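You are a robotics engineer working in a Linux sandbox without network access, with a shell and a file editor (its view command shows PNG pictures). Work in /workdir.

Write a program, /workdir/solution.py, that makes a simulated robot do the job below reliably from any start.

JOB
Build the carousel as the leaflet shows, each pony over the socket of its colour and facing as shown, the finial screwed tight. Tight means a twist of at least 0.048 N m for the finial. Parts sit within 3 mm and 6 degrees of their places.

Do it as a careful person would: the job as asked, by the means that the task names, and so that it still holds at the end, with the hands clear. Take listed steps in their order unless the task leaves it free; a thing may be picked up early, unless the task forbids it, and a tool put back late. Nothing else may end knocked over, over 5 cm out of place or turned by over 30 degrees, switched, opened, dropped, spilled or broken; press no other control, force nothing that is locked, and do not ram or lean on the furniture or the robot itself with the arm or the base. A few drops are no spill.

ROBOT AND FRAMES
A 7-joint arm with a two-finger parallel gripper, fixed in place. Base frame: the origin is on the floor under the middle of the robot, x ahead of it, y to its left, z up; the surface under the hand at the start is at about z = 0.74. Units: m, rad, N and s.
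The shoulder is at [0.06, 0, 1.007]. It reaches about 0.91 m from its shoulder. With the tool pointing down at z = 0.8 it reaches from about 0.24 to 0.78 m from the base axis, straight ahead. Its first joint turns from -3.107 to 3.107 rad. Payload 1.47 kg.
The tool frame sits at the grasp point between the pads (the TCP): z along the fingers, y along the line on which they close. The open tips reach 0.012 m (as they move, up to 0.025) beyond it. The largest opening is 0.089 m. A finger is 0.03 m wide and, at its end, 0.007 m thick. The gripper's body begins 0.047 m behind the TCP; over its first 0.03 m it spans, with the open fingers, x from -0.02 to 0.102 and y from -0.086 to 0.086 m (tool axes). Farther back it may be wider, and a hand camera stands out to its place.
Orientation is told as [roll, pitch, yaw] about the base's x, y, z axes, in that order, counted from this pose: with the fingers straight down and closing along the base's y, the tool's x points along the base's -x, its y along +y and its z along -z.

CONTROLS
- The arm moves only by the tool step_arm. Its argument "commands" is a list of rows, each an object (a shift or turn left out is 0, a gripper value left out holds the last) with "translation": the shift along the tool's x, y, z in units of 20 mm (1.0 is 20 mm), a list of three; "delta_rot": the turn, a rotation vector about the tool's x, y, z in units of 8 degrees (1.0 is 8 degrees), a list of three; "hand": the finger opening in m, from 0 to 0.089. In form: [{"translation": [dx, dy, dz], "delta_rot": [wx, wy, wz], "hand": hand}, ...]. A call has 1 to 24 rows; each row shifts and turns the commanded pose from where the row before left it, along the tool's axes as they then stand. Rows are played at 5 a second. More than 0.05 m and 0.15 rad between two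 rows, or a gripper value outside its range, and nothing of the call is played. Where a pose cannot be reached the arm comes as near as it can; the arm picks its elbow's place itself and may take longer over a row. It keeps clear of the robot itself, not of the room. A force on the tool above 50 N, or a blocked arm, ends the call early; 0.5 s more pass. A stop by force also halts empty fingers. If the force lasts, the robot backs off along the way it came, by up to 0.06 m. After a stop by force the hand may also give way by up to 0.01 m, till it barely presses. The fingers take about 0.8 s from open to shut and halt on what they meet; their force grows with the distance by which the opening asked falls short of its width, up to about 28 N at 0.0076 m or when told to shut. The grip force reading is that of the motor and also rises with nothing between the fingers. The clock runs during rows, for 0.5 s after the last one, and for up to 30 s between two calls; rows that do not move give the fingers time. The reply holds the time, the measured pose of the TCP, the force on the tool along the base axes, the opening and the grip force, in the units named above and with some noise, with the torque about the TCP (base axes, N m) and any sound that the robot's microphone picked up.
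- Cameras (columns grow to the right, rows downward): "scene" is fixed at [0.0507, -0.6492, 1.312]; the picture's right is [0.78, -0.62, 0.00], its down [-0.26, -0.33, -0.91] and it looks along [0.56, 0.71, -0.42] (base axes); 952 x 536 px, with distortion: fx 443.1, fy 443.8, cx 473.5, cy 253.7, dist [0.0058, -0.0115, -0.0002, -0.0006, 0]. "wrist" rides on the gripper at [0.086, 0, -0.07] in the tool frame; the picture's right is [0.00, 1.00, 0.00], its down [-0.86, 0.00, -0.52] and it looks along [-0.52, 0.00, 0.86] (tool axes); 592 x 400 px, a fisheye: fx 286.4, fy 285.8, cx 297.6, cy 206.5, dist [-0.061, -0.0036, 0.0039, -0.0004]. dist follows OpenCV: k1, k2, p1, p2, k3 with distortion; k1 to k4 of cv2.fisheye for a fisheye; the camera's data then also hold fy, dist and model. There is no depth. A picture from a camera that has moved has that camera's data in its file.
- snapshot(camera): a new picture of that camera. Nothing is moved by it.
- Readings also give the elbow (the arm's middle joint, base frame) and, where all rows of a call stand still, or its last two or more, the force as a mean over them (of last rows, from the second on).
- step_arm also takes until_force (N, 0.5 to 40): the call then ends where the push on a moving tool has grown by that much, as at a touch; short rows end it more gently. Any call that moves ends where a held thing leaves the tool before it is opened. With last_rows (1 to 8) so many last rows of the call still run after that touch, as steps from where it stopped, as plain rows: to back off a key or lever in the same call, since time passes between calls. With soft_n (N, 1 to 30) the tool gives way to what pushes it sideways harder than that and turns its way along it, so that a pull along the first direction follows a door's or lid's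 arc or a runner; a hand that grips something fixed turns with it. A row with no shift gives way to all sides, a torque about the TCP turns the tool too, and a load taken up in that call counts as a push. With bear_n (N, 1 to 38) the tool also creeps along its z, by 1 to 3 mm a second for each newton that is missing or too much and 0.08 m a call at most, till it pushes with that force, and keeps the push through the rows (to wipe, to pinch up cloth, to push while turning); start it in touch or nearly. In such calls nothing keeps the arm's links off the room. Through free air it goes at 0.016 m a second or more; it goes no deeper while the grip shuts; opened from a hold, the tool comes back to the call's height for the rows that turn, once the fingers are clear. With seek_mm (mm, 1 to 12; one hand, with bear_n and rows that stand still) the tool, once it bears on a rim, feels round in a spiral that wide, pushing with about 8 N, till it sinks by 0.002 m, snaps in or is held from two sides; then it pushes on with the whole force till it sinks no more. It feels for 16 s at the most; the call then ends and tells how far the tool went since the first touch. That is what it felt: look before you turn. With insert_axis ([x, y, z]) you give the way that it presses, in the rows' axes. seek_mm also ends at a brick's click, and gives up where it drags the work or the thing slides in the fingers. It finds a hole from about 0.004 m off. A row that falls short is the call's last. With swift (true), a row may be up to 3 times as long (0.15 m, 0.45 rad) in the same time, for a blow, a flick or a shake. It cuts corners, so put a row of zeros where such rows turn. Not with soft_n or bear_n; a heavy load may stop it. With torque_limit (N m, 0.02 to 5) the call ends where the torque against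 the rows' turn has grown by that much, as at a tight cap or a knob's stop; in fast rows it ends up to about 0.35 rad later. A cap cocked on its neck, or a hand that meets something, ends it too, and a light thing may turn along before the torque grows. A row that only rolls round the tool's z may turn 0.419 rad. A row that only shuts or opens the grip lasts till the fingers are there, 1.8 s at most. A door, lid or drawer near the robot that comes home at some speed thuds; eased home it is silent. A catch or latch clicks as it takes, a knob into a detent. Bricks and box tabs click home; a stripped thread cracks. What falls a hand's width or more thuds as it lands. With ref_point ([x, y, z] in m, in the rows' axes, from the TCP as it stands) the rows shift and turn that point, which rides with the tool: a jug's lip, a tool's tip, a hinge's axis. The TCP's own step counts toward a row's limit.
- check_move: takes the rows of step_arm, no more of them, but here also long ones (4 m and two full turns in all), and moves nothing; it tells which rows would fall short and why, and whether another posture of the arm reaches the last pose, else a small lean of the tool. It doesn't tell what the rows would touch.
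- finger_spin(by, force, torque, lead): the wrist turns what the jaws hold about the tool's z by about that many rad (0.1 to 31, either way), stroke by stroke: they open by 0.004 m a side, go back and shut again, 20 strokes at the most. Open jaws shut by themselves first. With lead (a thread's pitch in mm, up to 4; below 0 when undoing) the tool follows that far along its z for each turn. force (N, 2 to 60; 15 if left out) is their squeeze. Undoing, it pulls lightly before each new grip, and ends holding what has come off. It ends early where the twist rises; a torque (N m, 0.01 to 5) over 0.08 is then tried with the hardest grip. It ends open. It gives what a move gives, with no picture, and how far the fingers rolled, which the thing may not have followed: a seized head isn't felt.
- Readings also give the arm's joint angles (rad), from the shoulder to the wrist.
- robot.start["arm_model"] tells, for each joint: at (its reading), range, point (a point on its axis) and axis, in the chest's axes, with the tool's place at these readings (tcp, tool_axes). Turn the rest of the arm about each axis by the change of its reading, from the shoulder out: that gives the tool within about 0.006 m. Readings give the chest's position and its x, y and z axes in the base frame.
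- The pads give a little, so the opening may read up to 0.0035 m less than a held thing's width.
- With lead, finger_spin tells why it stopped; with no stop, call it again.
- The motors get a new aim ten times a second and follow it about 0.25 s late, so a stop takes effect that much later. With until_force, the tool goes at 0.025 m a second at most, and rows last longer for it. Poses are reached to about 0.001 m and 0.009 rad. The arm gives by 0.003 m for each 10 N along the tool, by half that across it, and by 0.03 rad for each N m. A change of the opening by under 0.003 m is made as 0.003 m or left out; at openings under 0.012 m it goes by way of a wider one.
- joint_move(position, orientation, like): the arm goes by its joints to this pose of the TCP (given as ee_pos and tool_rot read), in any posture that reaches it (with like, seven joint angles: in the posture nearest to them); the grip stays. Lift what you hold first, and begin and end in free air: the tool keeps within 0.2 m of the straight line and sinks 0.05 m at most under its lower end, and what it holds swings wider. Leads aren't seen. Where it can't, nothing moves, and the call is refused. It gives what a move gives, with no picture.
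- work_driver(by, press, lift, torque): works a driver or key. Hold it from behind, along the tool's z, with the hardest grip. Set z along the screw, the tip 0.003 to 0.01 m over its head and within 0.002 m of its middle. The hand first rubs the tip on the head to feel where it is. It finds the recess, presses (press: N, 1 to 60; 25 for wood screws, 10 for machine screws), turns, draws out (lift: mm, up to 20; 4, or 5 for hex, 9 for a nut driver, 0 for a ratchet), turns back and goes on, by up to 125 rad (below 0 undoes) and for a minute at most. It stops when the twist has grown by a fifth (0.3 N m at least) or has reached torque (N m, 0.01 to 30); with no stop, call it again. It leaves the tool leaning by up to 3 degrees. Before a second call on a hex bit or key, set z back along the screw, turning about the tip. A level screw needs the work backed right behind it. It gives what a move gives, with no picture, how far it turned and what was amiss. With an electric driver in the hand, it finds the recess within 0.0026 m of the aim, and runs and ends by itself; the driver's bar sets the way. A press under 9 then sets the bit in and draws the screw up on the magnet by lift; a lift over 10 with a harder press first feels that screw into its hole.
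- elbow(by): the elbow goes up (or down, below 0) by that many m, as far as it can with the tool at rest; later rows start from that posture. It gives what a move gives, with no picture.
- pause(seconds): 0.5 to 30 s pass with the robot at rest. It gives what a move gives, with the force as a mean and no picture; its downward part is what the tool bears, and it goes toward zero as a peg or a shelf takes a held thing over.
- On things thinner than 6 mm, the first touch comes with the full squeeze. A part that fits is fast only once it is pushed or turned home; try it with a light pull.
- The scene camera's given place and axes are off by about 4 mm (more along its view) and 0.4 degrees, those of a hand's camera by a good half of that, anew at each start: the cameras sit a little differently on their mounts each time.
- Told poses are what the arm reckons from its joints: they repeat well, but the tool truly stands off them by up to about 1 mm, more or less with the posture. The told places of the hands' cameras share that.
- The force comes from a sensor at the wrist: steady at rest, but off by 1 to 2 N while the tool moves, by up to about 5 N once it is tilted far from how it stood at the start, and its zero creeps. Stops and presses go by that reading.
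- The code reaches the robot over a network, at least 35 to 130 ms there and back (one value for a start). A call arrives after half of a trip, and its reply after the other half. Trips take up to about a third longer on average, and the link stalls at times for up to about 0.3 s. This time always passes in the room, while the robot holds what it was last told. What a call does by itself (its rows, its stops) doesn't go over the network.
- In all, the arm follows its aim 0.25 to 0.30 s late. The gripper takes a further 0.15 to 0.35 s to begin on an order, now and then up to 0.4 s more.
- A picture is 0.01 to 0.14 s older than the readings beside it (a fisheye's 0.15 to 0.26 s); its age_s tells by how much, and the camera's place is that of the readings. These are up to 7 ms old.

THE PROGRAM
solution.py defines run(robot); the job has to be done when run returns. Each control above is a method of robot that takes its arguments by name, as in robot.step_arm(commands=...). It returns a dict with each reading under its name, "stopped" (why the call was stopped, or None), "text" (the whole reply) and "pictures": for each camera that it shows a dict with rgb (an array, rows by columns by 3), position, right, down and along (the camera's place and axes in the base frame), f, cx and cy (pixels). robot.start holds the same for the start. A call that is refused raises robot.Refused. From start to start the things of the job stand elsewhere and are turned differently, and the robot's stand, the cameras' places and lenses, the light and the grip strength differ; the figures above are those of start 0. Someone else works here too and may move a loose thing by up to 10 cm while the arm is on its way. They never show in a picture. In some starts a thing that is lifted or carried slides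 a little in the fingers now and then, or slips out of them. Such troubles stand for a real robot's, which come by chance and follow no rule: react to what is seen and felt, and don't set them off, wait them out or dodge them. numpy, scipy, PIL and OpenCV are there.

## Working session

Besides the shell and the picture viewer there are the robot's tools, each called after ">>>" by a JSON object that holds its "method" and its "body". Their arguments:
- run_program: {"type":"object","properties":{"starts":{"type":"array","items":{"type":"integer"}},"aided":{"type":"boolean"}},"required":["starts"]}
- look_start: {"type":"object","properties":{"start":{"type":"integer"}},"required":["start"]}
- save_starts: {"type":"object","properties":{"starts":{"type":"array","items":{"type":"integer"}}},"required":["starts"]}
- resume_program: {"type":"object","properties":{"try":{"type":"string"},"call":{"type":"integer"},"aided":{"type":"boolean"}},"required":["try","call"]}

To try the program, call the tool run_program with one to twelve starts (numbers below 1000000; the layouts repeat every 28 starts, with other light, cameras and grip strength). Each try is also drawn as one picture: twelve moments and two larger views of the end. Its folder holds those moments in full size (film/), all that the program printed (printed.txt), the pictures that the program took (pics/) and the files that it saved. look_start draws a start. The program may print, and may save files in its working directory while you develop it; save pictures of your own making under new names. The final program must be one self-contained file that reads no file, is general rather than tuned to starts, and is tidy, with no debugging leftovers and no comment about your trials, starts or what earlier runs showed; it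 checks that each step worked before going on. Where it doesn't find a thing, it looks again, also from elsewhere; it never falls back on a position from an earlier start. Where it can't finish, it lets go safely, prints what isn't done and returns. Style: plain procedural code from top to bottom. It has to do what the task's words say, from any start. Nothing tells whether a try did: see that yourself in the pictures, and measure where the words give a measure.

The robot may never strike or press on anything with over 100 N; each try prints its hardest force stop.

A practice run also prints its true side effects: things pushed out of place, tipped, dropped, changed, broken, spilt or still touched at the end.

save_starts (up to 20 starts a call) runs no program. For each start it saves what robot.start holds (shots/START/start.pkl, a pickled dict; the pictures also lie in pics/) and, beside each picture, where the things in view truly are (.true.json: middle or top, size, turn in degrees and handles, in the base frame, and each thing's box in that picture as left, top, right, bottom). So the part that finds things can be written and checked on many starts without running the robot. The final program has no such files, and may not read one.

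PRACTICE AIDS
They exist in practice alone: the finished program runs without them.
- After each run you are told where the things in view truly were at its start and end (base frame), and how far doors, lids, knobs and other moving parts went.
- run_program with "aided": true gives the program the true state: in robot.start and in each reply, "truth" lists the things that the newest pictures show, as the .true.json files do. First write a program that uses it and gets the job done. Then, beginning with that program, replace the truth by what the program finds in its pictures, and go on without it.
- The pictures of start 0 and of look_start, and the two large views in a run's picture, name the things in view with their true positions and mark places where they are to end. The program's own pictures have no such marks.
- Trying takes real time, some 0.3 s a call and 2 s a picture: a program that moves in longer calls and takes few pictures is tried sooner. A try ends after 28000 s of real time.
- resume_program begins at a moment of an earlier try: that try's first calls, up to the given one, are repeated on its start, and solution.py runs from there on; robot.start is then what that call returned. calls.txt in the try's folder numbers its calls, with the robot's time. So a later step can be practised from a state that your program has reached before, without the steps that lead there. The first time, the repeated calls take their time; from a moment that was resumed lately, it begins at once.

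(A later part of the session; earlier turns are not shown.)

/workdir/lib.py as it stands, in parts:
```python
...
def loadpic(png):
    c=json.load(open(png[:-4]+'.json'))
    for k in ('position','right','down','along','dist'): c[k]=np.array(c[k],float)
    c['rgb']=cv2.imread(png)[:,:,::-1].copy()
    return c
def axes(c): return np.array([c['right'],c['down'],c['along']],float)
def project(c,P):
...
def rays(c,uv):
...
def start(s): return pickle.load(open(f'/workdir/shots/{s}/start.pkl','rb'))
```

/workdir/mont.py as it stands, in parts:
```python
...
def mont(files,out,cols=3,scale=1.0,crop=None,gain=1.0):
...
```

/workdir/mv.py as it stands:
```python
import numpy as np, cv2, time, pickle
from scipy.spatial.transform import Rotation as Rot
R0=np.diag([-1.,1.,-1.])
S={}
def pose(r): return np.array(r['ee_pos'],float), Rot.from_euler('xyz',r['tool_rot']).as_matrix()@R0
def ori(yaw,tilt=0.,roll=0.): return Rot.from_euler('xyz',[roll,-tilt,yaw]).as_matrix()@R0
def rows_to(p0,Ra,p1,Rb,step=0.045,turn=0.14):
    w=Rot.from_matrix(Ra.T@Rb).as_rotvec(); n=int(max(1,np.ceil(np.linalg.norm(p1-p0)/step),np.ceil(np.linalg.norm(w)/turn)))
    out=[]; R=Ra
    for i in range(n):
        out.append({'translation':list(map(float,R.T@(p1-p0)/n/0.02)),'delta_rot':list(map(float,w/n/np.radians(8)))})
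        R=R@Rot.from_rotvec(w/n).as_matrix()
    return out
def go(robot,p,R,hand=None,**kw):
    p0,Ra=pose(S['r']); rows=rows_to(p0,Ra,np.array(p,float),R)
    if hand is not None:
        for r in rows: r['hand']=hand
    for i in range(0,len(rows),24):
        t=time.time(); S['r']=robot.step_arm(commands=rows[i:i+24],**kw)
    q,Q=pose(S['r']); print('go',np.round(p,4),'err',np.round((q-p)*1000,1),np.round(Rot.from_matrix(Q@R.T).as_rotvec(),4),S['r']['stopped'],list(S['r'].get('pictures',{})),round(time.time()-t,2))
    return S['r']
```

View /workdir/v/a.png

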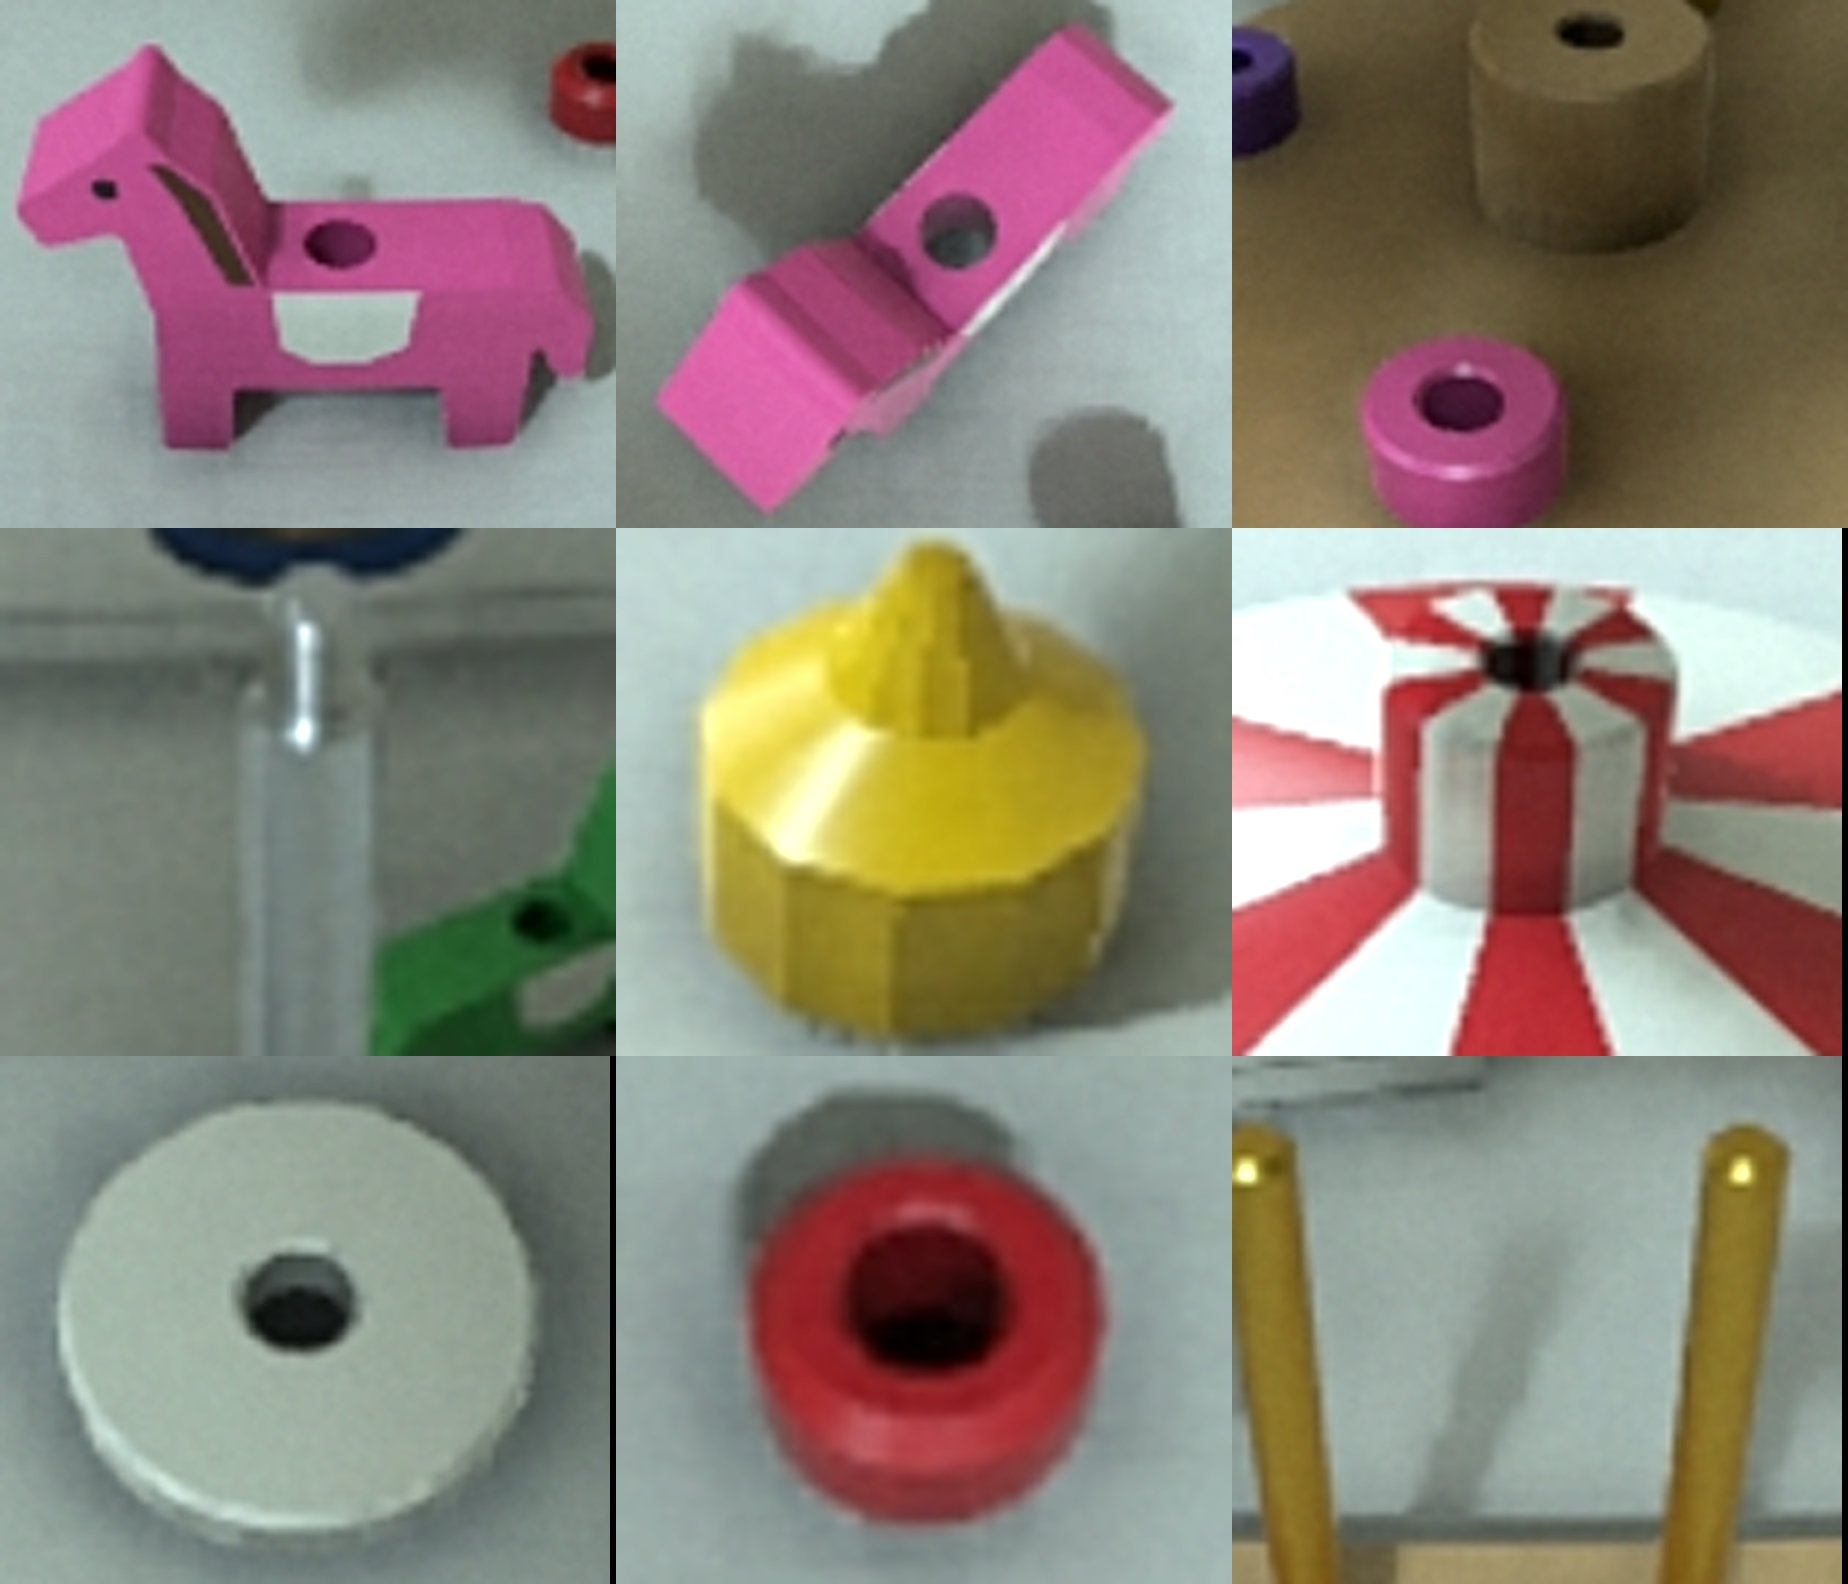

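```bash
cd /workdir; cat > ba.py <<'EOF'
from lib import *
from scipy.optimize import least_squares
from scipy.spatial.transform import Rotation as Rot
def corr(c,k):
    A=axes(c); U,_,V=np.linalg.svd(A); A=U@V
    d=dict(c); d['position']=c['position']+k[:3]@A; B=Rot.from_rotvec(k[3:6]).as_matrix().T@A
    d['right'],d['down'],d['along']=B
    if len(k)>6: d['f']=c['f']*(1+k[6]); d['fy']=c['fy']*(1+k[6])
    return d
if __name__=='__main__':
    br=np.array([0.7314,-0.28,0.74]); bl=np.array([0.6847,0.1381,0.74])
    u=(br-bl)/np.linalg.norm(br-bl); n=np.array([0.9938,0.111,0]); up=n*0.529+np.array([0,0,0.848])
    fs=sorted(glob.glob('runs/004_start0/pics/*wrist.png'))+['runs/005_start0/pics/%03d_wrist.png'%i for i in (6,12,54,60,85,91)]
    cs=[loadpic(f) for f in fs]
    s=0.0006; a,b=np.meshgrid(np.arange(0,0.42,s),np.arange(0.29,0.005,-s)); P=bl+a[...,None]*u+b[...,None]*up
    sift=cv2.SIFT_create(contrastThreshold=0.02); F=[]
    for c in cs:
        uv=project(c,P).astype(np.float32); im=cv2.remap(c['rgb'],uv[...,0],uv[...,1],cv2.INTER_CUBIC)
        k,d=sift.detectAndCompute(cv2.cvtColor(im,cv2.COLOR_RGB2GRAY),None)
        xy=np.array([q.pt for q in k]); F.append((xy,d,project(c,bl+(xy[:,:1]*s)*u+(0.29-xy[:,1:]*s)*up)))
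    M=[]
    for i in range(len(cs)):
        for j in range(i):
            m=cv2.BFMatcher().knnMatch(F[i][1],F[j][1],k=2)
            m=[(x.queryIdx,x.trainIdx) for x,y in m if x.distance<0.6*y.distance and np.linalg.norm(F[i][0][x.queryIdx]-F[j][0][x.trainIdx])<30]
            if len(m)>8: m=np.array(m); M.append((i,j,F[i][2][m[:,0]],F[j][2][m[:,1]]))
    def res(p,show=False):
        N=np.cross(u,up); N=N+p[0]*u+p[1]*up; P0=bl+N*p[2]; out=[]
        C=[corr(c,p[3:]) for c in cs]
        for i,j,x,y in M:
            X=[C[q]['position']+(r:=rays(C[q],w))*(((P0-C[q]['position'])@N)/(r@N))[:,None] for q,w in((i,x),(j,y))]
            e=(X[0]-X[1])*1000; out.append(e.ravel())
            if show and j in(1,): print(i,j,len(e),np.round(np.median(e,0),2),np.round(np.median(abs(e-np.median(e,0)),0),2))
        return np.concatenate(out)
    for n_ in (9,10):
        r=least_squares(res,np.zeros(n_),loss='cauchy',f_scale=0.3,x_scale=1e-3); print(np.round(r.x*1000,2),np.median(abs(r.fun)))
        if n_==9: res(r.x,True); np.save('k0.npy',r.x[3:])
EOF
python3 ba.py
```

```text
[-30.47 -37.7   -7.19   3.1    0.71  -2.85  -1.83   0.36  -2.7 ] 0.3402208696627884
2 1 149 [0.08 0.73 0.23] [0.1  0.13 0.17]
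3 1 210 [ 0.09 -3.37 -0.29] [0.21 0.38 0.43]
4 1 175 [-0.2  -3.04 -0.75] [0.19 0.2  0.32]
5 1 257 [ 0.03 -0.04  0.06] [0.11 0.22 0.18]
6 1 325 [0.03 0.8  0.14] [0.14 0.25 0.23]
7 1 210 [ 0.05 -0.09  0.07] [0.13 0.19 0.24]
8 1 102 [-0.5  -0.29 -0.92] [0.2  0.17 0.31]
9 1 156 [-0.07 -1.59 -0.35] [0.1  0.26 0.19]
10 1 19 [-0.19  0.46 -0.28] [0.1  0.06 0.13]
11 1 62 [0.04 0.33 0.13] [0.21 0.2  0.39]
12 1 19 [0.03 0.43 0.14] [0.07 0.5  0.16]
13 1 99 [ 0.02 -0.61 -0.08] [0.16 0.33 0.29]
14 1 107 [-0.07 -0.19 -0.1 ] [0.16 0.41 0.31]
15 1 96 [ 0.05 -0.15  0.08] [0.15 0.25 0.24]
[-30.46 -37.69  -7.18   3.11   0.68  -2.9   -1.83   0.37  -2.69   0.13] 0.3403881700504985
```

```bash
cd /workdir; cat mv.py > solution.py; cat >> solution.py <<'EOF'
import sys
def show(tag,r): print(tag,r['clock'],r['ee_pos'],r['tool_rot'],r['ft_force'],r['torque'],r['grip_width'],r['grasp_force'],r['joint angles'],file=LOG)
def run(robot):
    global LOG
    LOG=open('log.txt','w'); so=sys.stdout; sys.stdout=LOG
    S['r']=robot.start
    r=go(robot,[0.5,-0.1,1.0],ori(0)); show('a',r)
    for i in range(3): show('p',robot.pause(seconds=0.5))
    for i in range(4): show('z',robot.step_arm(commands=[{}]))
    for d in (0.2,0.2,0.2,-0.2,0.5,0.5,-0.5,1,1,-1,5,-5,5,-5):
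        show('x%g'%d,robot.step_arm(commands=[{'translation':[0,d/20,0]}]))
    for i in range(6):
        show('big',robot.step_arm(commands=[{'translation':[0,(-1)**i*2,0]}]*3)); S['r']=robot.pause(seconds=0.5); show('p',S['r'])
    for i in range(4):
        show('down',robot.step_arm(commands=[{'translation':[0,0,(-1)**(i+1)*.25]}]*6)); S['r']=robot.pause(seconds=0.5); show('p',S['r'])
    c=robot.start['pictures']['scene']
    p=c['position']+0.42*c['along']; p[2]=1.02
    for yaw,hand in ((0.9,0.089),(0.9,0.04),(0.9,0.019),(0.9,0.0),(0.9-1.57,0.0),(0.9-1.57,0.089),(0.9-3.14,0.089),(0.9-3.14,0.016)):
        go(robot,p,ori(yaw),hand); S['r']=robot.pause(seconds=1.0); show('g',S['r'])
        robot.snapshot(camera='scene'); robot.snapshot(camera='wrist')
    go(robot,p,ori(-0.6),0.089)
    print(robot.check_move(commands=[{'translation':[0,30,0]}]))
    print(robot.check_move(commands=[{'translation':[0,3,0]}]))
    for (x,y,z,yaw,t) in [(0.62,-0.05,1.0,0.1,20),(0.66,-0.15,0.98,1.0,10),(0.66,0.05,0.98,-0.9,10),(0.7,-0.05,0.98,0.1,35),(0.62,0.15,0.98,-1.5,10),(0.62,-0.25,0.98,1.6,10)]:
        go(robot,[x,y,z],ori(yaw,np.radians(t))); S['r']=robot.pause(seconds=1.0); robot.snapshot(camera='wrist')
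    LOG.close(); sys.stdout=so
EOF
```

```text
(no output)
```

>>> {"method": "run_program", "body": {"starts": [0]}}

```text
start 0: the program ran to its end; ended at 109 s after 95 calls; force stops 0; side effects: none; picture: runs/006_start0/film.png
truly, at the start (base frame, m): carousel foot middle [0.475, -0.046, 0.84], turned 177.0 degrees; bearing ring middle [0.643, 0.067, 0.744], turned 26.0 degrees; carousel deck middle [0.656, 0.293, 0.757], turned 166.0 degrees; carousel pole middle [0.582, -0.204, 0.797], turned -97.0 degrees; short bead middle [0.467, -0.373, 0.746], turned 71.0 degrees; wooden pony middle [0.324, -0.283, 0.768], turned 97.0 degrees; carousel pole middle [0.577, -0.247, 0.797], turned -97.0 degrees; long bead middle [0.644, -0.204, 0.754], turned -9.0 degrees; wooden pony middle [0.616, -0.084, 0.768], turned -61.0 degrees; carousel pole middle [0.571, -0.291, 0.797], turned -97.0 degrees; short bead middle [0.395, -0.327, 0.746], turned 172.0 degrees; wooden pony middle [0.297, -0.126, 0.768], turned 118.0 degrees; carousel pole middle [0.566, -0.335, 0.797], turned -97.0 degrees; long bead middle [0.271, -0.273, 0.754], turned -180.0 degrees; wooden pony middle [0.707, -0.388, 0.768], turned 44.0 degrees; striped column middle [0.512, 0.252, 0.781], turned -144.0 degrees
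truly, at the end (base frame, m): carousel foot middle [0.475, -0.046, 0.84], turned 177.0 degrees; bearing ring middle [0.643, 0.067, 0.744], turned 26.0 degrees; carousel deck middle [0.656, 0.293, 0.757], turned 166.0 degrees; carousel pole middle [0.582, -0.204, 0.797], turned -97.0 degrees; short bead middle [0.467, -0.373, 0.746], turned 71.0 degrees; wooden pony middle [0.324, -0.283, 0.768], turned 97.0 degrees; carousel pole middle [0.577, -0.247, 0.797], turned -97.0 degrees; long bead middle [0.644, -0.204, 0.754], turned -9.0 degrees; wooden pony middle [0.616, -0.084, 0.768], turned -61.0 degrees; carousel pole middle [0.571, -0.291, 0.797], turned -97.0 degrees; short bead middle [0.395, -0.327, 0.746], turned 172.0 degrees; wooden pony middle [0.297, -0.126, 0.768], turned 118.0 degrees; carousel pole middle [0.566, -0.335, 0.797], turned -97.0 degrees; long bead middle [0.271, -0.273, 0.754], turned -180.0 degrees; wooden pony middle [0.707, -0.388, 0.768], turned 44.0 degrees; striped column middle [0.512, 0.252, 0.781], turned -144.0 degrees
```

```bash
cd /workdir; ls runs/006_start0; sed 's/, /,/g' runs/006_start0/log.txt | cut -c1-420 | awk '{ if ($1=="go"|| $1 ~ /^\{/) print; else print $1,$2,$3,$4,$5,$6,$7,$8}'; ls runs/006_start0/pics | grep png | tr '\n' ' '
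```

```text
calls.txt
film
film.png
log.txt
pics
printed.txt
solution.py
go [ 0.5 -0.1  1. ] err [ 0.  -0.3  0. ] [0.002 0.003 0.002] None [] 0.59
a 1.1 [0.5,-0.1003,1.0] [0.002,0.003,0.002] [-0.1,0.1,0.3] [-0.03,-0.02,-0.02] 0.0889 0.0
p 2.2 [0.4997,-0.1,0.9999] [0.0,0.0,0.0] [0.0,0.3,0.2] [-0.05,0.0,-0.01] 0.0889 0.1
p 3.3 [0.4997,-0.1,0.9999] [0.0,0.0,0.0] [0.0,0.6,0.1] [-0.09,0.01,-0.01] 0.0889 0.0
p 4.4 [0.4997,-0.1,0.9999] [0.0,0.0,0.0] [-0.1,0.3,0.2] [-0.04,-0.01,0.0] 0.0889 0.1
z 5.3 [0.4997,-0.1,0.9999] [0.0,0.0,0.0] [-0.1,0.6,0.2] [-0.09,-0.01,-0.01] 0.0889 0.0
z 6.1 [0.4997,-0.1,0.9999] [0.0,0.0,0.0] [-0.2,0.4,0.0] [-0.05,-0.02,-0.01] 0.0889 0.1
z 7.0 [0.4997,-0.1,0.9999] [0.0,0.0,0.0] [0.0,0.4,0.2] [-0.07,0.0,-0.01] 0.0889 0.0
z 7.9 [0.4997,-0.1,0.9999] [0.0,0.0,0.0] [-0.1,0.5,0.2] [-0.08,-0.02,-0.01] 0.0889 0.1
x0.2 8.7 [0.4997,-0.1,0.9999] [0.0,0.0,0.0] [0.0,0.5,0.1] [-0.08,0.0,-0.01] 0.0889 0.0
x0.2 9.6 [0.4997,-0.1,0.9999] [0.0,0.0,0.0] [-0.1,0.4,0.1] [-0.07,0.0,-0.01] 0.0889 0.1
x0.2 10.5 [0.4997,-0.1,0.9999] [0.0,0.0,0.0] [-0.1,0.4,0.1] [-0.06,-0.01,-0.01] 0.0889 0.1
x-0.2 11.3 [0.4997,-0.1,0.9999] [0.0,0.0,0.0] [0.0,0.4,0.1] [-0.07,0.01,-0.01] 0.0889 0.0
x0.5 12.2 [0.5008,-0.099,0.9997] [0.0,0.0,0.0] [-0.1,0.3,-0.1] [-0.04,-0.01,0.0] 0.0889 0.1
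x0.5 13.0 [0.4998,-0.0985,1.0] [0.0,0.0,0.0] [-0.1,0.2,0.1] [-0.03,-0.02,0.0] 0.0889 0.1
x-0.5 13.9 [0.4998,-0.0984,1.0] [0.0,0.0,0.0] [-0.1,0.4,-0.1] [-0.06,-0.02,0.0] 0.0889 0.0
x1 14.7 [0.4998,-0.0984,1.0] [0.0,0.0,0.0] [-0.2,0.2,0.0] [-0.04,-0.02,0.0] 0.0889 0.1
x1 15.6 [0.4996,-0.097,0.9999] [0.0,0.0,0.0] [0.0,0.4,-0.2] [-0.05,0.01,0.0] 0.0889 0.1
x-1 16.5 [0.5003,-0.0975,0.9998] [0.0,0.0,0.0] [0.0,0.5,-0.2] [-0.06,0.01,0.0] 0.0889 0.1
x5 17.3 [0.4998,-0.0935,0.9999] [0.0,0.0,0.0] [0.0,0.2,0.2] [-0.03,0.01,0.0] 0.0889 0.1
x-5 18.2 [0.5005,-0.0976,0.9999] [0.0,0.0,0.002] [0.1,0.4,0.0] [-0.06,0.02,-0.01] 0.0889 0.0
x5 19.0 [0.4999,-0.0934,0.9999] [0.0,0.0,0.0] [-0.3,0.3,-0.1] [-0.03,-0.04,0.0] 0.0889 0.1
x-5 19.9 [0.5004,-0.0978,0.9998] [0.0,0.0,0.002] [0.2,0.1,-0.1] [-0.01,0.03,0.0] 0.0889 0.1
big 21.2 [0.4999,0.022,1.0001] [-0.003,0.0,0.0] [-0.1,-0.1,0.3] [-0.01,-0.01,0.0] 0.0889 0.1
p 22.3 [0.4998,0.0219,1.0] [0.0,0.0,0.0] [-0.1,0.2,0.1] [-0.04,-0.01,0.0] 0.0889 0.1
big 23.6 [0.5,-0.098,1.0002] [0.004,0.002,0.002] [0.2,0.3,0.1] [-0.05,0.04,-0.01] 0.0889 0.0
p 24.7 [0.4997,-0.098,1.0002] [0.0,0.0,0.0] [0.1,0.4,0.0] [-0.07,0.02,0.0] 0.0889 0.0
big 25.9 [0.4997,0.0222,0.9992] [-0.004,0.0,0.0] [-0.3,0.5,-0.1] [-0.07,-0.04,0.01] 0.0889 0.0
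p 27.1 [0.4999,0.0218,0.9994] [0.0,0.0,0.0] [-0.1,0.4,-0.2] [-0.06,-0.02,-0.01] 0.0889 0.0
big 28.3 [0.4998,-0.0981,0.9994] [0.004,0.002,0.002] [-0.2,0.6,-0.1] [-0.1,-0.04,0.0] 0.0889 0.1
p 29.4 [0.4996,-0.0978,0.9995] [0.0,0.0,0.0] [0.0,0.3,-0.1] [-0.05,0.0,0.0] 0.0889 0.0
big 30.8 [0.5003,0.0221,0.9999] [-0.003,0.0,-0.002] [0.3,0.4,0.2] [-0.06,0.03,0.0] 0.0889 0.0
p 31.9 [0.5004,0.0218,0.9999] [0.0,0.0,0.0] [0.0,0.4,-0.2] [-0.07,0.0,0.0] 0.0889 0.0
big 33.2 [0.5003,-0.0979,1.0002] [0.003,0.002,0.002] [0.2,0.4,-0.4] [-0.1,0.01,0.0] 0.0889 0.0
p 34.3 [0.4999,-0.098,0.9999] [0.0,0.0,0.0] [0.2,0.2,-0.3] [-0.04,0.03,0.0] 0.0889 0.1
down 36.2 [0.4995,-0.098,1.0304] [0.0,0.0,0.0] [0.0,0.3,-0.4] [-0.05,0.01,0.0] 0.0889 0.1
p 37.3 [0.4996,-0.0979,1.0302] [0.0,0.0,0.0] [0.0,0.4,-0.5] [-0.06,-0.01,0.01] 0.0889 0.1
down 39.2 [0.5,-0.098,0.9997] [0.0,0.0,0.002] [-0.1,0.4,-0.1] [-0.05,-0.01,0.0] 0.0889 0.0
p 40.3 [0.5,-0.0982,0.9999] [0.0,0.0,0.0] [-0.1,0.3,0.0] [-0.04,-0.02,0.0] 0.0889 0.0
down 42.1 [0.4995,-0.0981,1.0301] [0.0,0.0,0.0] [0.3,0.4,-0.1] [-0.06,0.04,0.0] 0.0889 0.1
p 43.3 [0.4995,-0.098,1.0298] [0.0,0.0,0.0] [0.4,0.5,-0.2] [-0.08,0.06,0.01] 0.0889 0.1
down 45.1 [0.5002,-0.0976,0.9994] [0.0,0.002,0.002] [-0.2,0.5,0.0] [-0.06,-0.01,0.01] 0.0889 0.0
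p 46.2 [0.5002,-0.0979,1.0002] [0.0,0.0,0.0] [0.1,0.6,-0.3] [-0.1,0.01,0.0] 0.0889 0.0
go [ 0.2871 -0.3502  1.02  ] err [1.  0.2 0.1] [ 0.0003  0.0036 -0.001 ] None [] 1.49
g 51.1 [0.2881,-0.3501,1.0202] [0.002,0.002,0.899] [-0.1,0.4,-0.2] [-0.07,-0.01,-0.01] 0.0889 0.0
go [ 0.2871 -0.3502  1.02  ] err [-1.1 -0.1 -0.1] [ 0.0067 -0.0028 -0.001 ] None [] 1.04
g 55.2 [0.2861,-0.3503,1.0199] [0.002,-0.007,0.899] [0.1,0.4,-0.1] [-0.06,0.01,0.0] 0.0402 0.1
go [ 0.2871 -0.3502  1.02  ] err [ 0.1  0.1 -0.4] [-0.0062 -0.0015  0.007 ] None [] 0.71
g 58.5 [0.2872,-0.3502,1.0196] [-0.005,0.004,0.907] [0.2,0.2,-0.1] [-0.05,0.03,-0.01] 0.0187 0.0
go [ 0.2871 -0.3502  1.02  ] err [ 0.3 -0.3  0.8] [-0.0011  0.0034 -0.007 ] None [] 0.75
g 61.7 [0.2874,-0.3504,1.0207] [0.003,0.003,0.893] [-0.1,0.5,-0.2] [-0.08,0.0,0.0] 0.0 22.3
go [ 0.2871 -0.3502  1.02  ] err [-0.1 -0.3 -0.8] [0.0028 0.0003 0.003 ] None [] 1.73
g 66.7 [0.2872,-0.3505,1.0194] [0.002,0.002,-0.663] [0.0,0.3,0.1] [-0.05,-0.01,-0.01] 0.0 22.2
go [ 0.2871 -0.3502  1.02  ] err [0.  0.1 0. ] [-0.0028 -0.0067 -0.006 ] None [] 0.78
g 70.0 [0.2871,-0.35,1.0198] [0.002,-0.007,-0.676] [-0.1,0.6,0.2] [-0.08,-0.01,-0.02] 0.0889 0.0
go [ 0.2871 -0.3502  1.02  ] err [-0.4  0.4 -0.7] [-2.0e-04  5.9e-03  3.3e-01] None [] 1.59
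g 74.7 [0.2867,-0.3496,1.0195] [-0.003,-0.001,-1.91] [0.0,0.4,-0.2] [-0.06,0.0,0.0] 0.0889 0.1
go [ 0.2871 -0.3502  1.02  ] err [-1.2  1.5 -0.5] [0.0006 0.0031 0.33  ] None [] 0.72
g 78.0 [0.2859,-0.3487,1.0195] [-0.003,-0.001,-1.91] [0.0,0.4,-0.3] [-0.08,0.0,0.0] 0.016 0.1
go [ 0.2871 -0.3502  1.02  ] err [ 0.2 -0.6  0.6] [ 0.0005 -0.0028 -0.004 ] None [] 1.27
{'stopped': None,'text': 'would fall short: row 1 (row 1: joint 7 at its end (1 is at the shoulder); short by 0.097 m and 0.0 rad; another posture of the arm reaches the last pose)','would fall short': 'row 1 (row 1: joint 7 at its end (1 is at the shoulder); short by 0.097 m and 0.0 rad; another posture of the arm reaches the last pose)','pictures': {}}
{'stopped': None,'text': 'every row is in reach','every row is in reach': '','pictures': {}}
go [ 0.62 -0.05  1.  ] err [-1.4 -1.3 -1.5] [-0.0041  0.0027  0.0016] None [] 1.67
go [ 0.66 -0.15  0.98] err [ 0.7  1.2 -0.5] [ 0.0065 -0.0018  0.0004] None [] 1.41
go [0.66 0.05 0.98] err [  0.5 -35.8  -0.7] [-0.0023 -0.0026  0.343 ] None [] 1.71
go [ 0.7  -0.05  0.98] err [-0.3 -0.9  0.2] [-0.0022 -0.0024 -0.0007] None [] 1.13
go [0.62 0.15 0.98] err [  47.6 -118.9    0.3] [-0.1864 -0.2187  0.9349] None [] 1.02
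go [ 0.62 -0.25  0.98] err [-0.7 -0.5  0.9] [-0.0016  0.0019 -0.0007] None [] 1.88
000_scene.png 000_wrist.png 054_scene.png 055_wrist.png 058_scene.png 059_wrist.png 062_scene.png 063_wrist.png 066_scene.png 067_wrist.png 070_scene.png 071_wrist.png 074_scene.png 075_wrist.png 078_scene.png 079_wrist.png 082_scene.png 083_wrist.png 090_wrist.png 094_wrist.png 097_wrist.png 101_wrist.png 105_wrist.png 109_wrist.png 
```

```bash
cd /workdir; python3 -c "
from lib import *; from mont import *
from scipy.spatial.transform import Rotation as Rot
d='runs/006_start0/pics/%03d_'
out=[]
for n,ax in ((54,1),(62,1),(66,1),(70,0),(74,0),(82,1)):
    c=loadpic(d%n+'scene.png'); w=loadpic(d%(n+1)+'wrist.png')
    A=axes(w); y=A[0]; z=-0.5166*A[1]+0.8563*A[2]; x=np.cross(y,z); R=np.c_[x,y,z]; p=w['position']-R@[0.086,0,-0.07]
    s=0.0005; a,b=np.meshgrid(np.arange(-0.12,0.12,s),np.arange(-0.26,0.04,s))
    P=p+a[...,None]*R[:,ax]+b[...,None]*z
    uv=project(c,P).astype(np.float32); im=cv2.remap(c['rgb'][:,:,::-1],uv[...,0],uv[...,1],cv2.INTER_CUBIC)
    im=np.clip(255*(im/255.)**0.7,0,255).astype(np.uint8)
    for g in range(-12,13,2): cv2.line(im,(240+g*20,0),(240+g*20,599),(0,0,255) if g==0 else (0,160,0),1) if g%4==0 else None
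    for g in range(-24,4,4): cv2.line(im,(0,520+g*20),(479,520+g*20),(0,0,255) if g==0 else (0,160,0),1)
    print(n,np.round(R.T@(c['position']-p),3))
    out.append(im)
mont(out,'v/a.png',3)
"
```

```text
54 [ 0.383  0.001 -0.291]
62 [ 0.383  0.001 -0.291]
66 [ 0.382 -0.001 -0.29 ]
70 [ 0.003 -0.381 -0.293]
74 [-0.004 -0.381 -0.292]
82 [-0.362 -0.123 -0.291]
```

View /workdir/v/a.png

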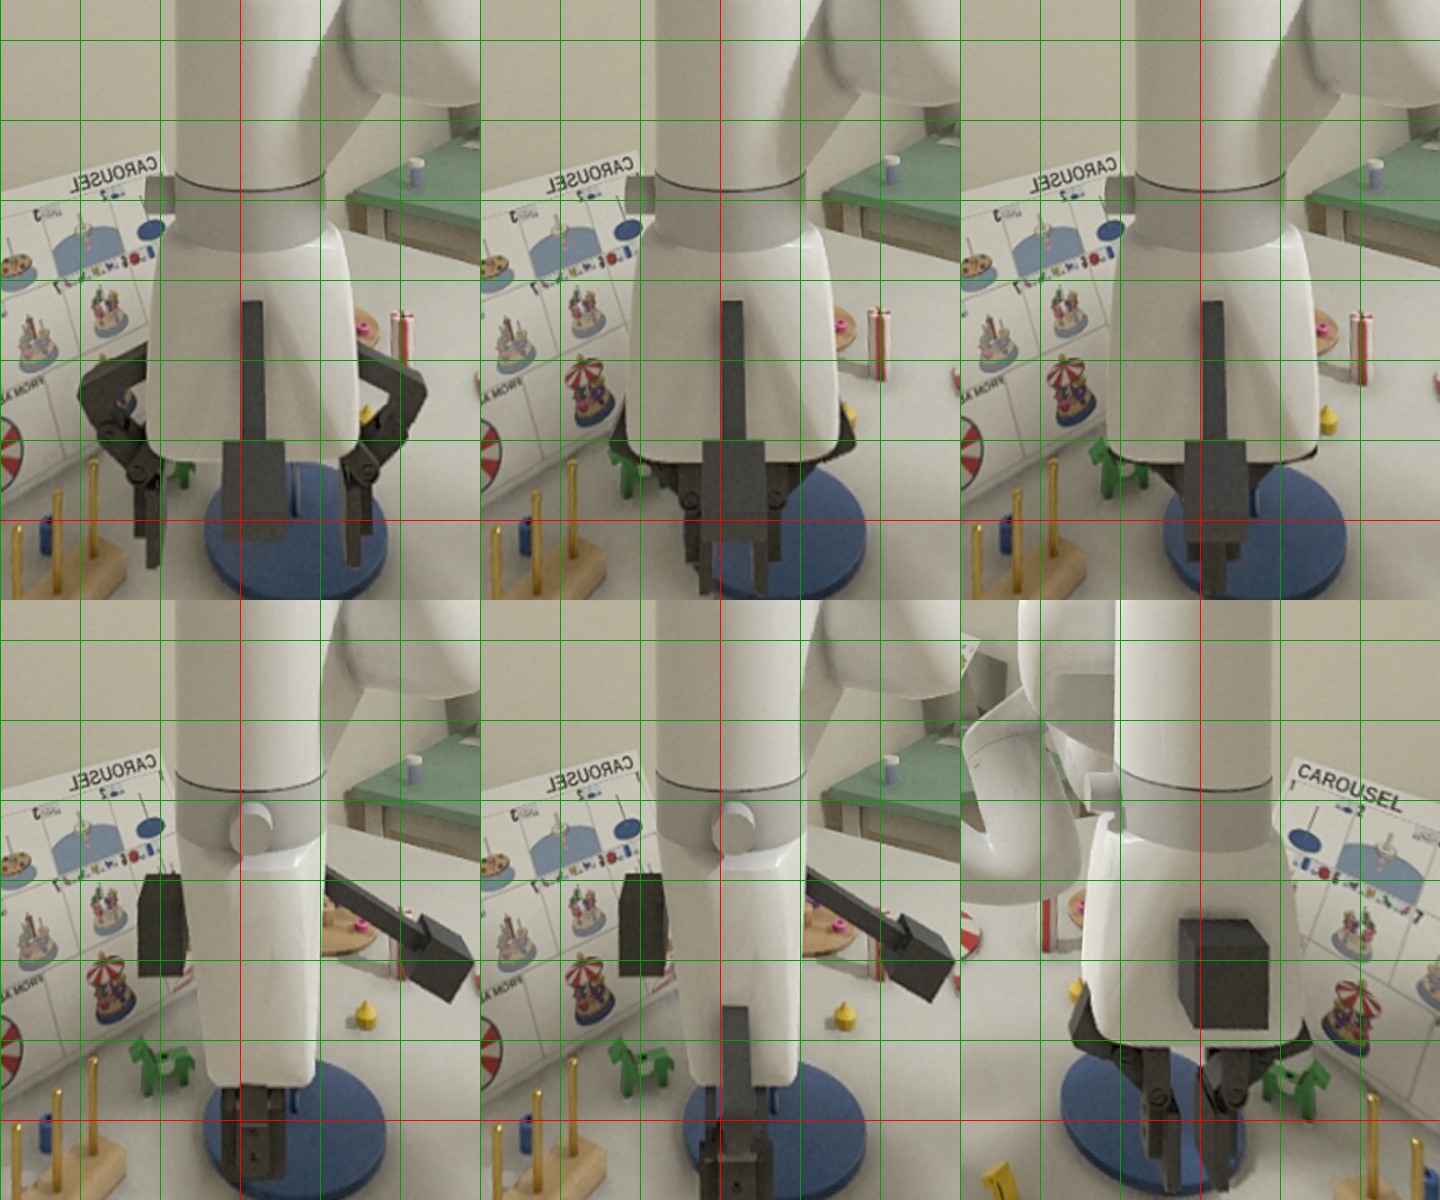

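```bash
cd /workdir; sed -i "s#fs=sorted(glob.glob('runs/004_start0/pics/\*wrist.png'))+#fs=['runs/006_start0/pics/%03d_wrist.png'%i for i in (0,90,94,97,101,105,109)]+#" ba.py; python3 ba.py; cat > rv.py <<'EOF'
from lib import *; from mont import *; from ba import corr
K=np.load('k0.npy')
def L(run,n): return corr(loadpic(f'runs/{run}/pics/{n:03d}_wrist.png'),K)
def grid(c,o,u,v,ur,vr,s=8,step=5,gain=1.3):
    a,b=np.meshgrid(np.arange(ur[0]*s,ur[1]*s)/s,np.arange(vr[1]*s,vr[0]*s,-1)/s)
    P=np.array(o)+a[...,None]*np.array(u)/1000+b[...,None]*np.array(v)/1000
    uv=project(c,P).astype(np.float32); im=cv2.remap(c['rgb'][:,:,::-1],uv[...,0],uv[...,1],cv2.INTER_CUBIC)
    im=np.clip(im*gain,0,255).astype(np.uint8); ov=im.copy()
    for g in range(int(np.ceil(ur[0]/step))*step,ur[1],step):
        x=int((g-ur[0])*s); cv2.line(ov,(x,0),(x,im.shape[0]),(0,0,0),1)
    for g in range(int(np.ceil(vr[0]/step))*step,vr[1],step):
        y=int((vr[1]-g)*s); cv2.line(ov,(0,y),(im.shape[1],y),(0,0,0),1)
    im=cv2.addWeighted(im,0.7,ov,0.3,0)
    for g in range(int(np.ceil(ur[0]/step/2))*step*2,ur[1],step*2): cv2.putText(im,str(g),(int((g-ur[0])*s)+1,12),0,0.4,(255,0,0),1)
    for g in range(int(np.ceil(vr[0]/step/2))*step*2,vr[1],step*2): cv2.putText(im,str(g),(0,int((vr[1]-g)*s)-1),0,0.4,(255,0,0),1)
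    return im
def tri(obs):
    A=np.zeros((3,3)); b=np.zeros(3)
    for c,uv in obs:
        r=rays(c,uv); M=np.eye(3)-np.outer(r,r); A+=M; b+=M@c['position']
    return np.linalg.solve(A,b)
EOF
python3 -c "
from rv import *
r='005_start0'
a=np.radians(97); u=np.array([np.cos(a),np.sin(a),0]); n=np.array([-u[1],u[0],0]); o=np.array([0.324,-0.283,0.74])
A=grid(L(r,73),o+n*0.008,u,[0,0,1],(-40,40),(-5,62),11)
B=grid(L(r,66),o+[0,0,0.03],u,n,(-40,40),(-33,34),11)
mont([A,B],'v/a.png',2)"
```

```text
[-28.25 -34.05  -6.73   2.37  -0.13  -2.26  -1.68   0.89  -2.42] 0.19204781648748948
2 1 117 [0.03 0.28 0.11] [0.12 0.19 0.22]
3 1 111 [0.12 0.12 0.22] [0.12 0.21 0.19]
4 1 189 [0.11 0.26 0.24] [0.13 0.21 0.24]
5 1 123 [0.04 0.06 0.08] [0.1  0.19 0.2 ]
6 1 82 [ 0.09 -0.02  0.16] [0.09 0.2  0.16]
8 1 39 [0.15 0.4  0.36] [0.15 0.29 0.28]
10 1 83 [ 0.07 -0.27  0.09] [0.12 0.23 0.23]
11 1 95 [0.08 0.12 0.18] [0.16 0.23 0.26]
12 1 51 [0.22 0.59 0.47] [0.11 0.17 0.16]
[-28.15 -34.09  -6.75   2.32  -0.2   -2.52  -1.74   1.03  -2.42   0.71] 0.1904595746349269
```

View /workdir/v/a.png

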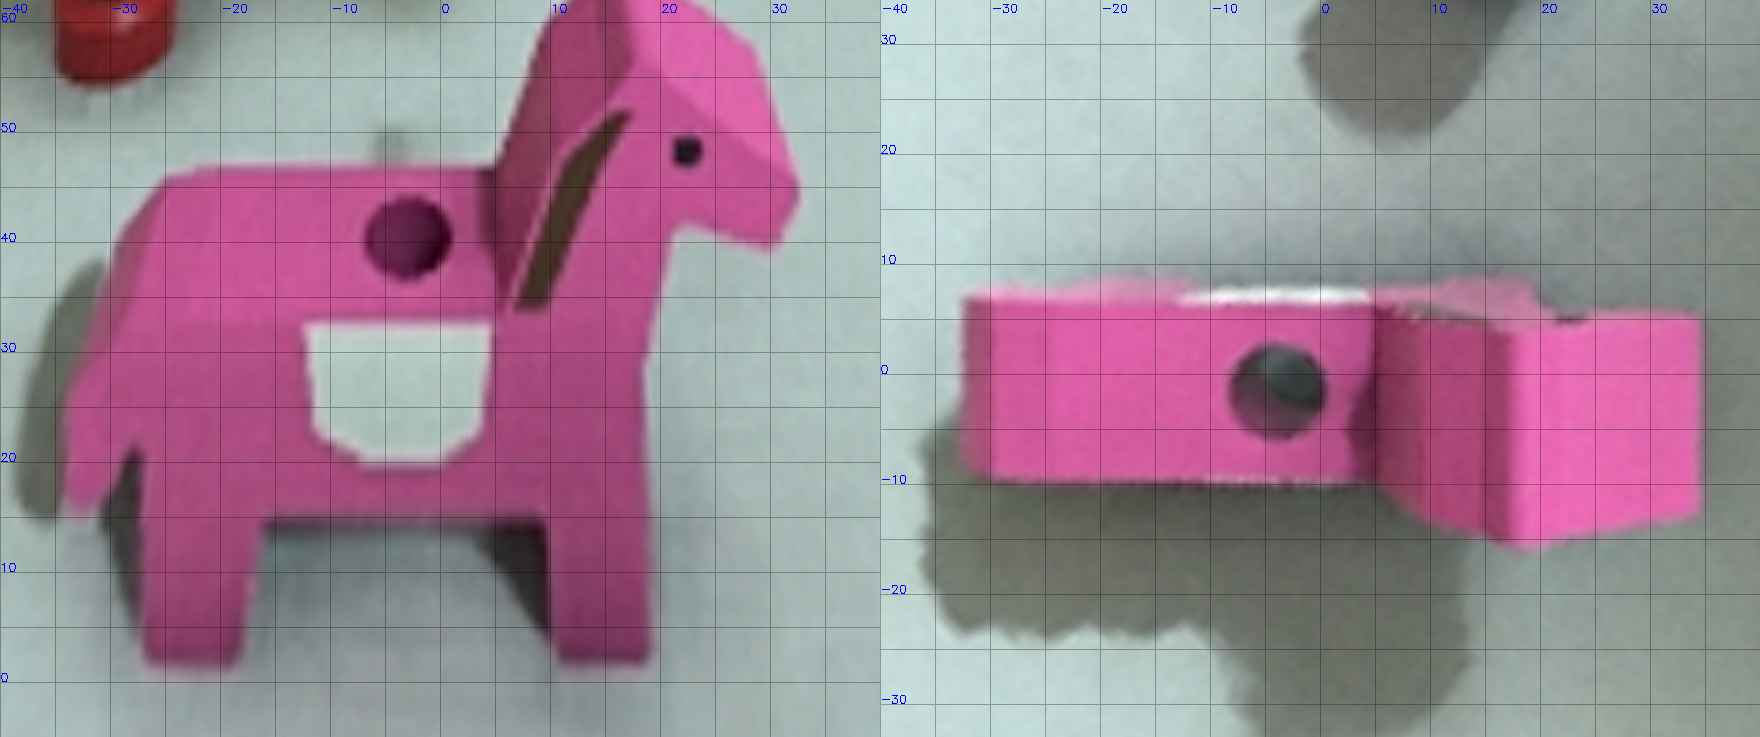

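```bash
cd /workdir; python3 -c "
from rv import *
r='005_start0'
def side(n,o,ur,vr,s):
    c=L(r,n); o=np.array(o); d=o-c['position']; d[2]=0; d/=np.linalg.norm(d); print(n,'elev',np.degrees(np.arctan2(c['position'][2]-o[2],np.linalg.norm((o-c['position'])[:2]))),np.linalg.norm(o-c['position']))
    return grid(c,o,[d[1],-d[0],0],[0,0,1],ur,vr,s)
roof=tri([(L(r,30),(275,161)),(L(r,36),(276,152)),(L(r,24),(491,16))]); print('roof hole',roof)
fin=tri([(L(r,42),(274,154)),(L(r,48),(269,152))]); print('finial tip',fin)
print('hub',tri([(L(r,6),(294,164)),(L(r,12),(294,117)),(L(r,18),(293,177))]))
print('pink',tri([(L(r,6),(354,85)),(L(r,12),(330,72)),(L(r,18),(322,93))]))
print('green',tri([(L(r,6),(217,104)),(L(r,12),(249,83)),(L(r,18),(199,141))]))
print('purple',tri([(L(r,6),(361,202)),(L(r,12),(338,146)),(L(r,18),(376,165))]))
print('col',tri([(L(r,24),(293,168)),(L(r,30),(52,253))]))
A=side(42,[roof[0],roof[1],0.74],(-90,90),(-25,60),5)
B=side(42,[fin[0],fin[1],0.74],(-20,20),(-10,35),10)
C=side(73,[0.475,-0.046,0.74],(-90,90),(-35,50),5)
D=side(60,[0.475,-0.046,0.92],(-20,20),(-15,30),10)
E=side(42,[0.656,0.293,0.74],(-90,90),(-35,50),5)
F=side(85,[0.571,-0.291,0.83],(-20,20),(-15,30),10)
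cv2.imwrite('v/a.png',np.vstack([np.hstack([np.pad(a,((0,25),(0,0),(0,0))),b]) for a,b in ((A,B),(C,D),(E,F))]))"
```

```text
roof hole [0.35687335 0.33553838 0.78943845]
finial tip [0.49741298 0.13553945 0.76836454]
hub [0.65654397 0.29310095 0.77387551]
pink [0.60240165 0.30688534 0.76098092]
green [0.64375072 0.23800324 0.75572371]
purple [0.67130083 0.34890484 0.75555346]
col [0.51383692 0.25373955 0.82093937]
42 elev 20.534076699997676 0.3295064937762201
42 elev 47.37919303376253 0.1570686363924093
73 elev 20.848607811903282 0.38432714945321017
60 elev 44.17916728037149 0.15206936849251218
42 elev 19.504662669206414 0.3461660293554929
85 elev 42.937461912699845 0.1607662556196042
```

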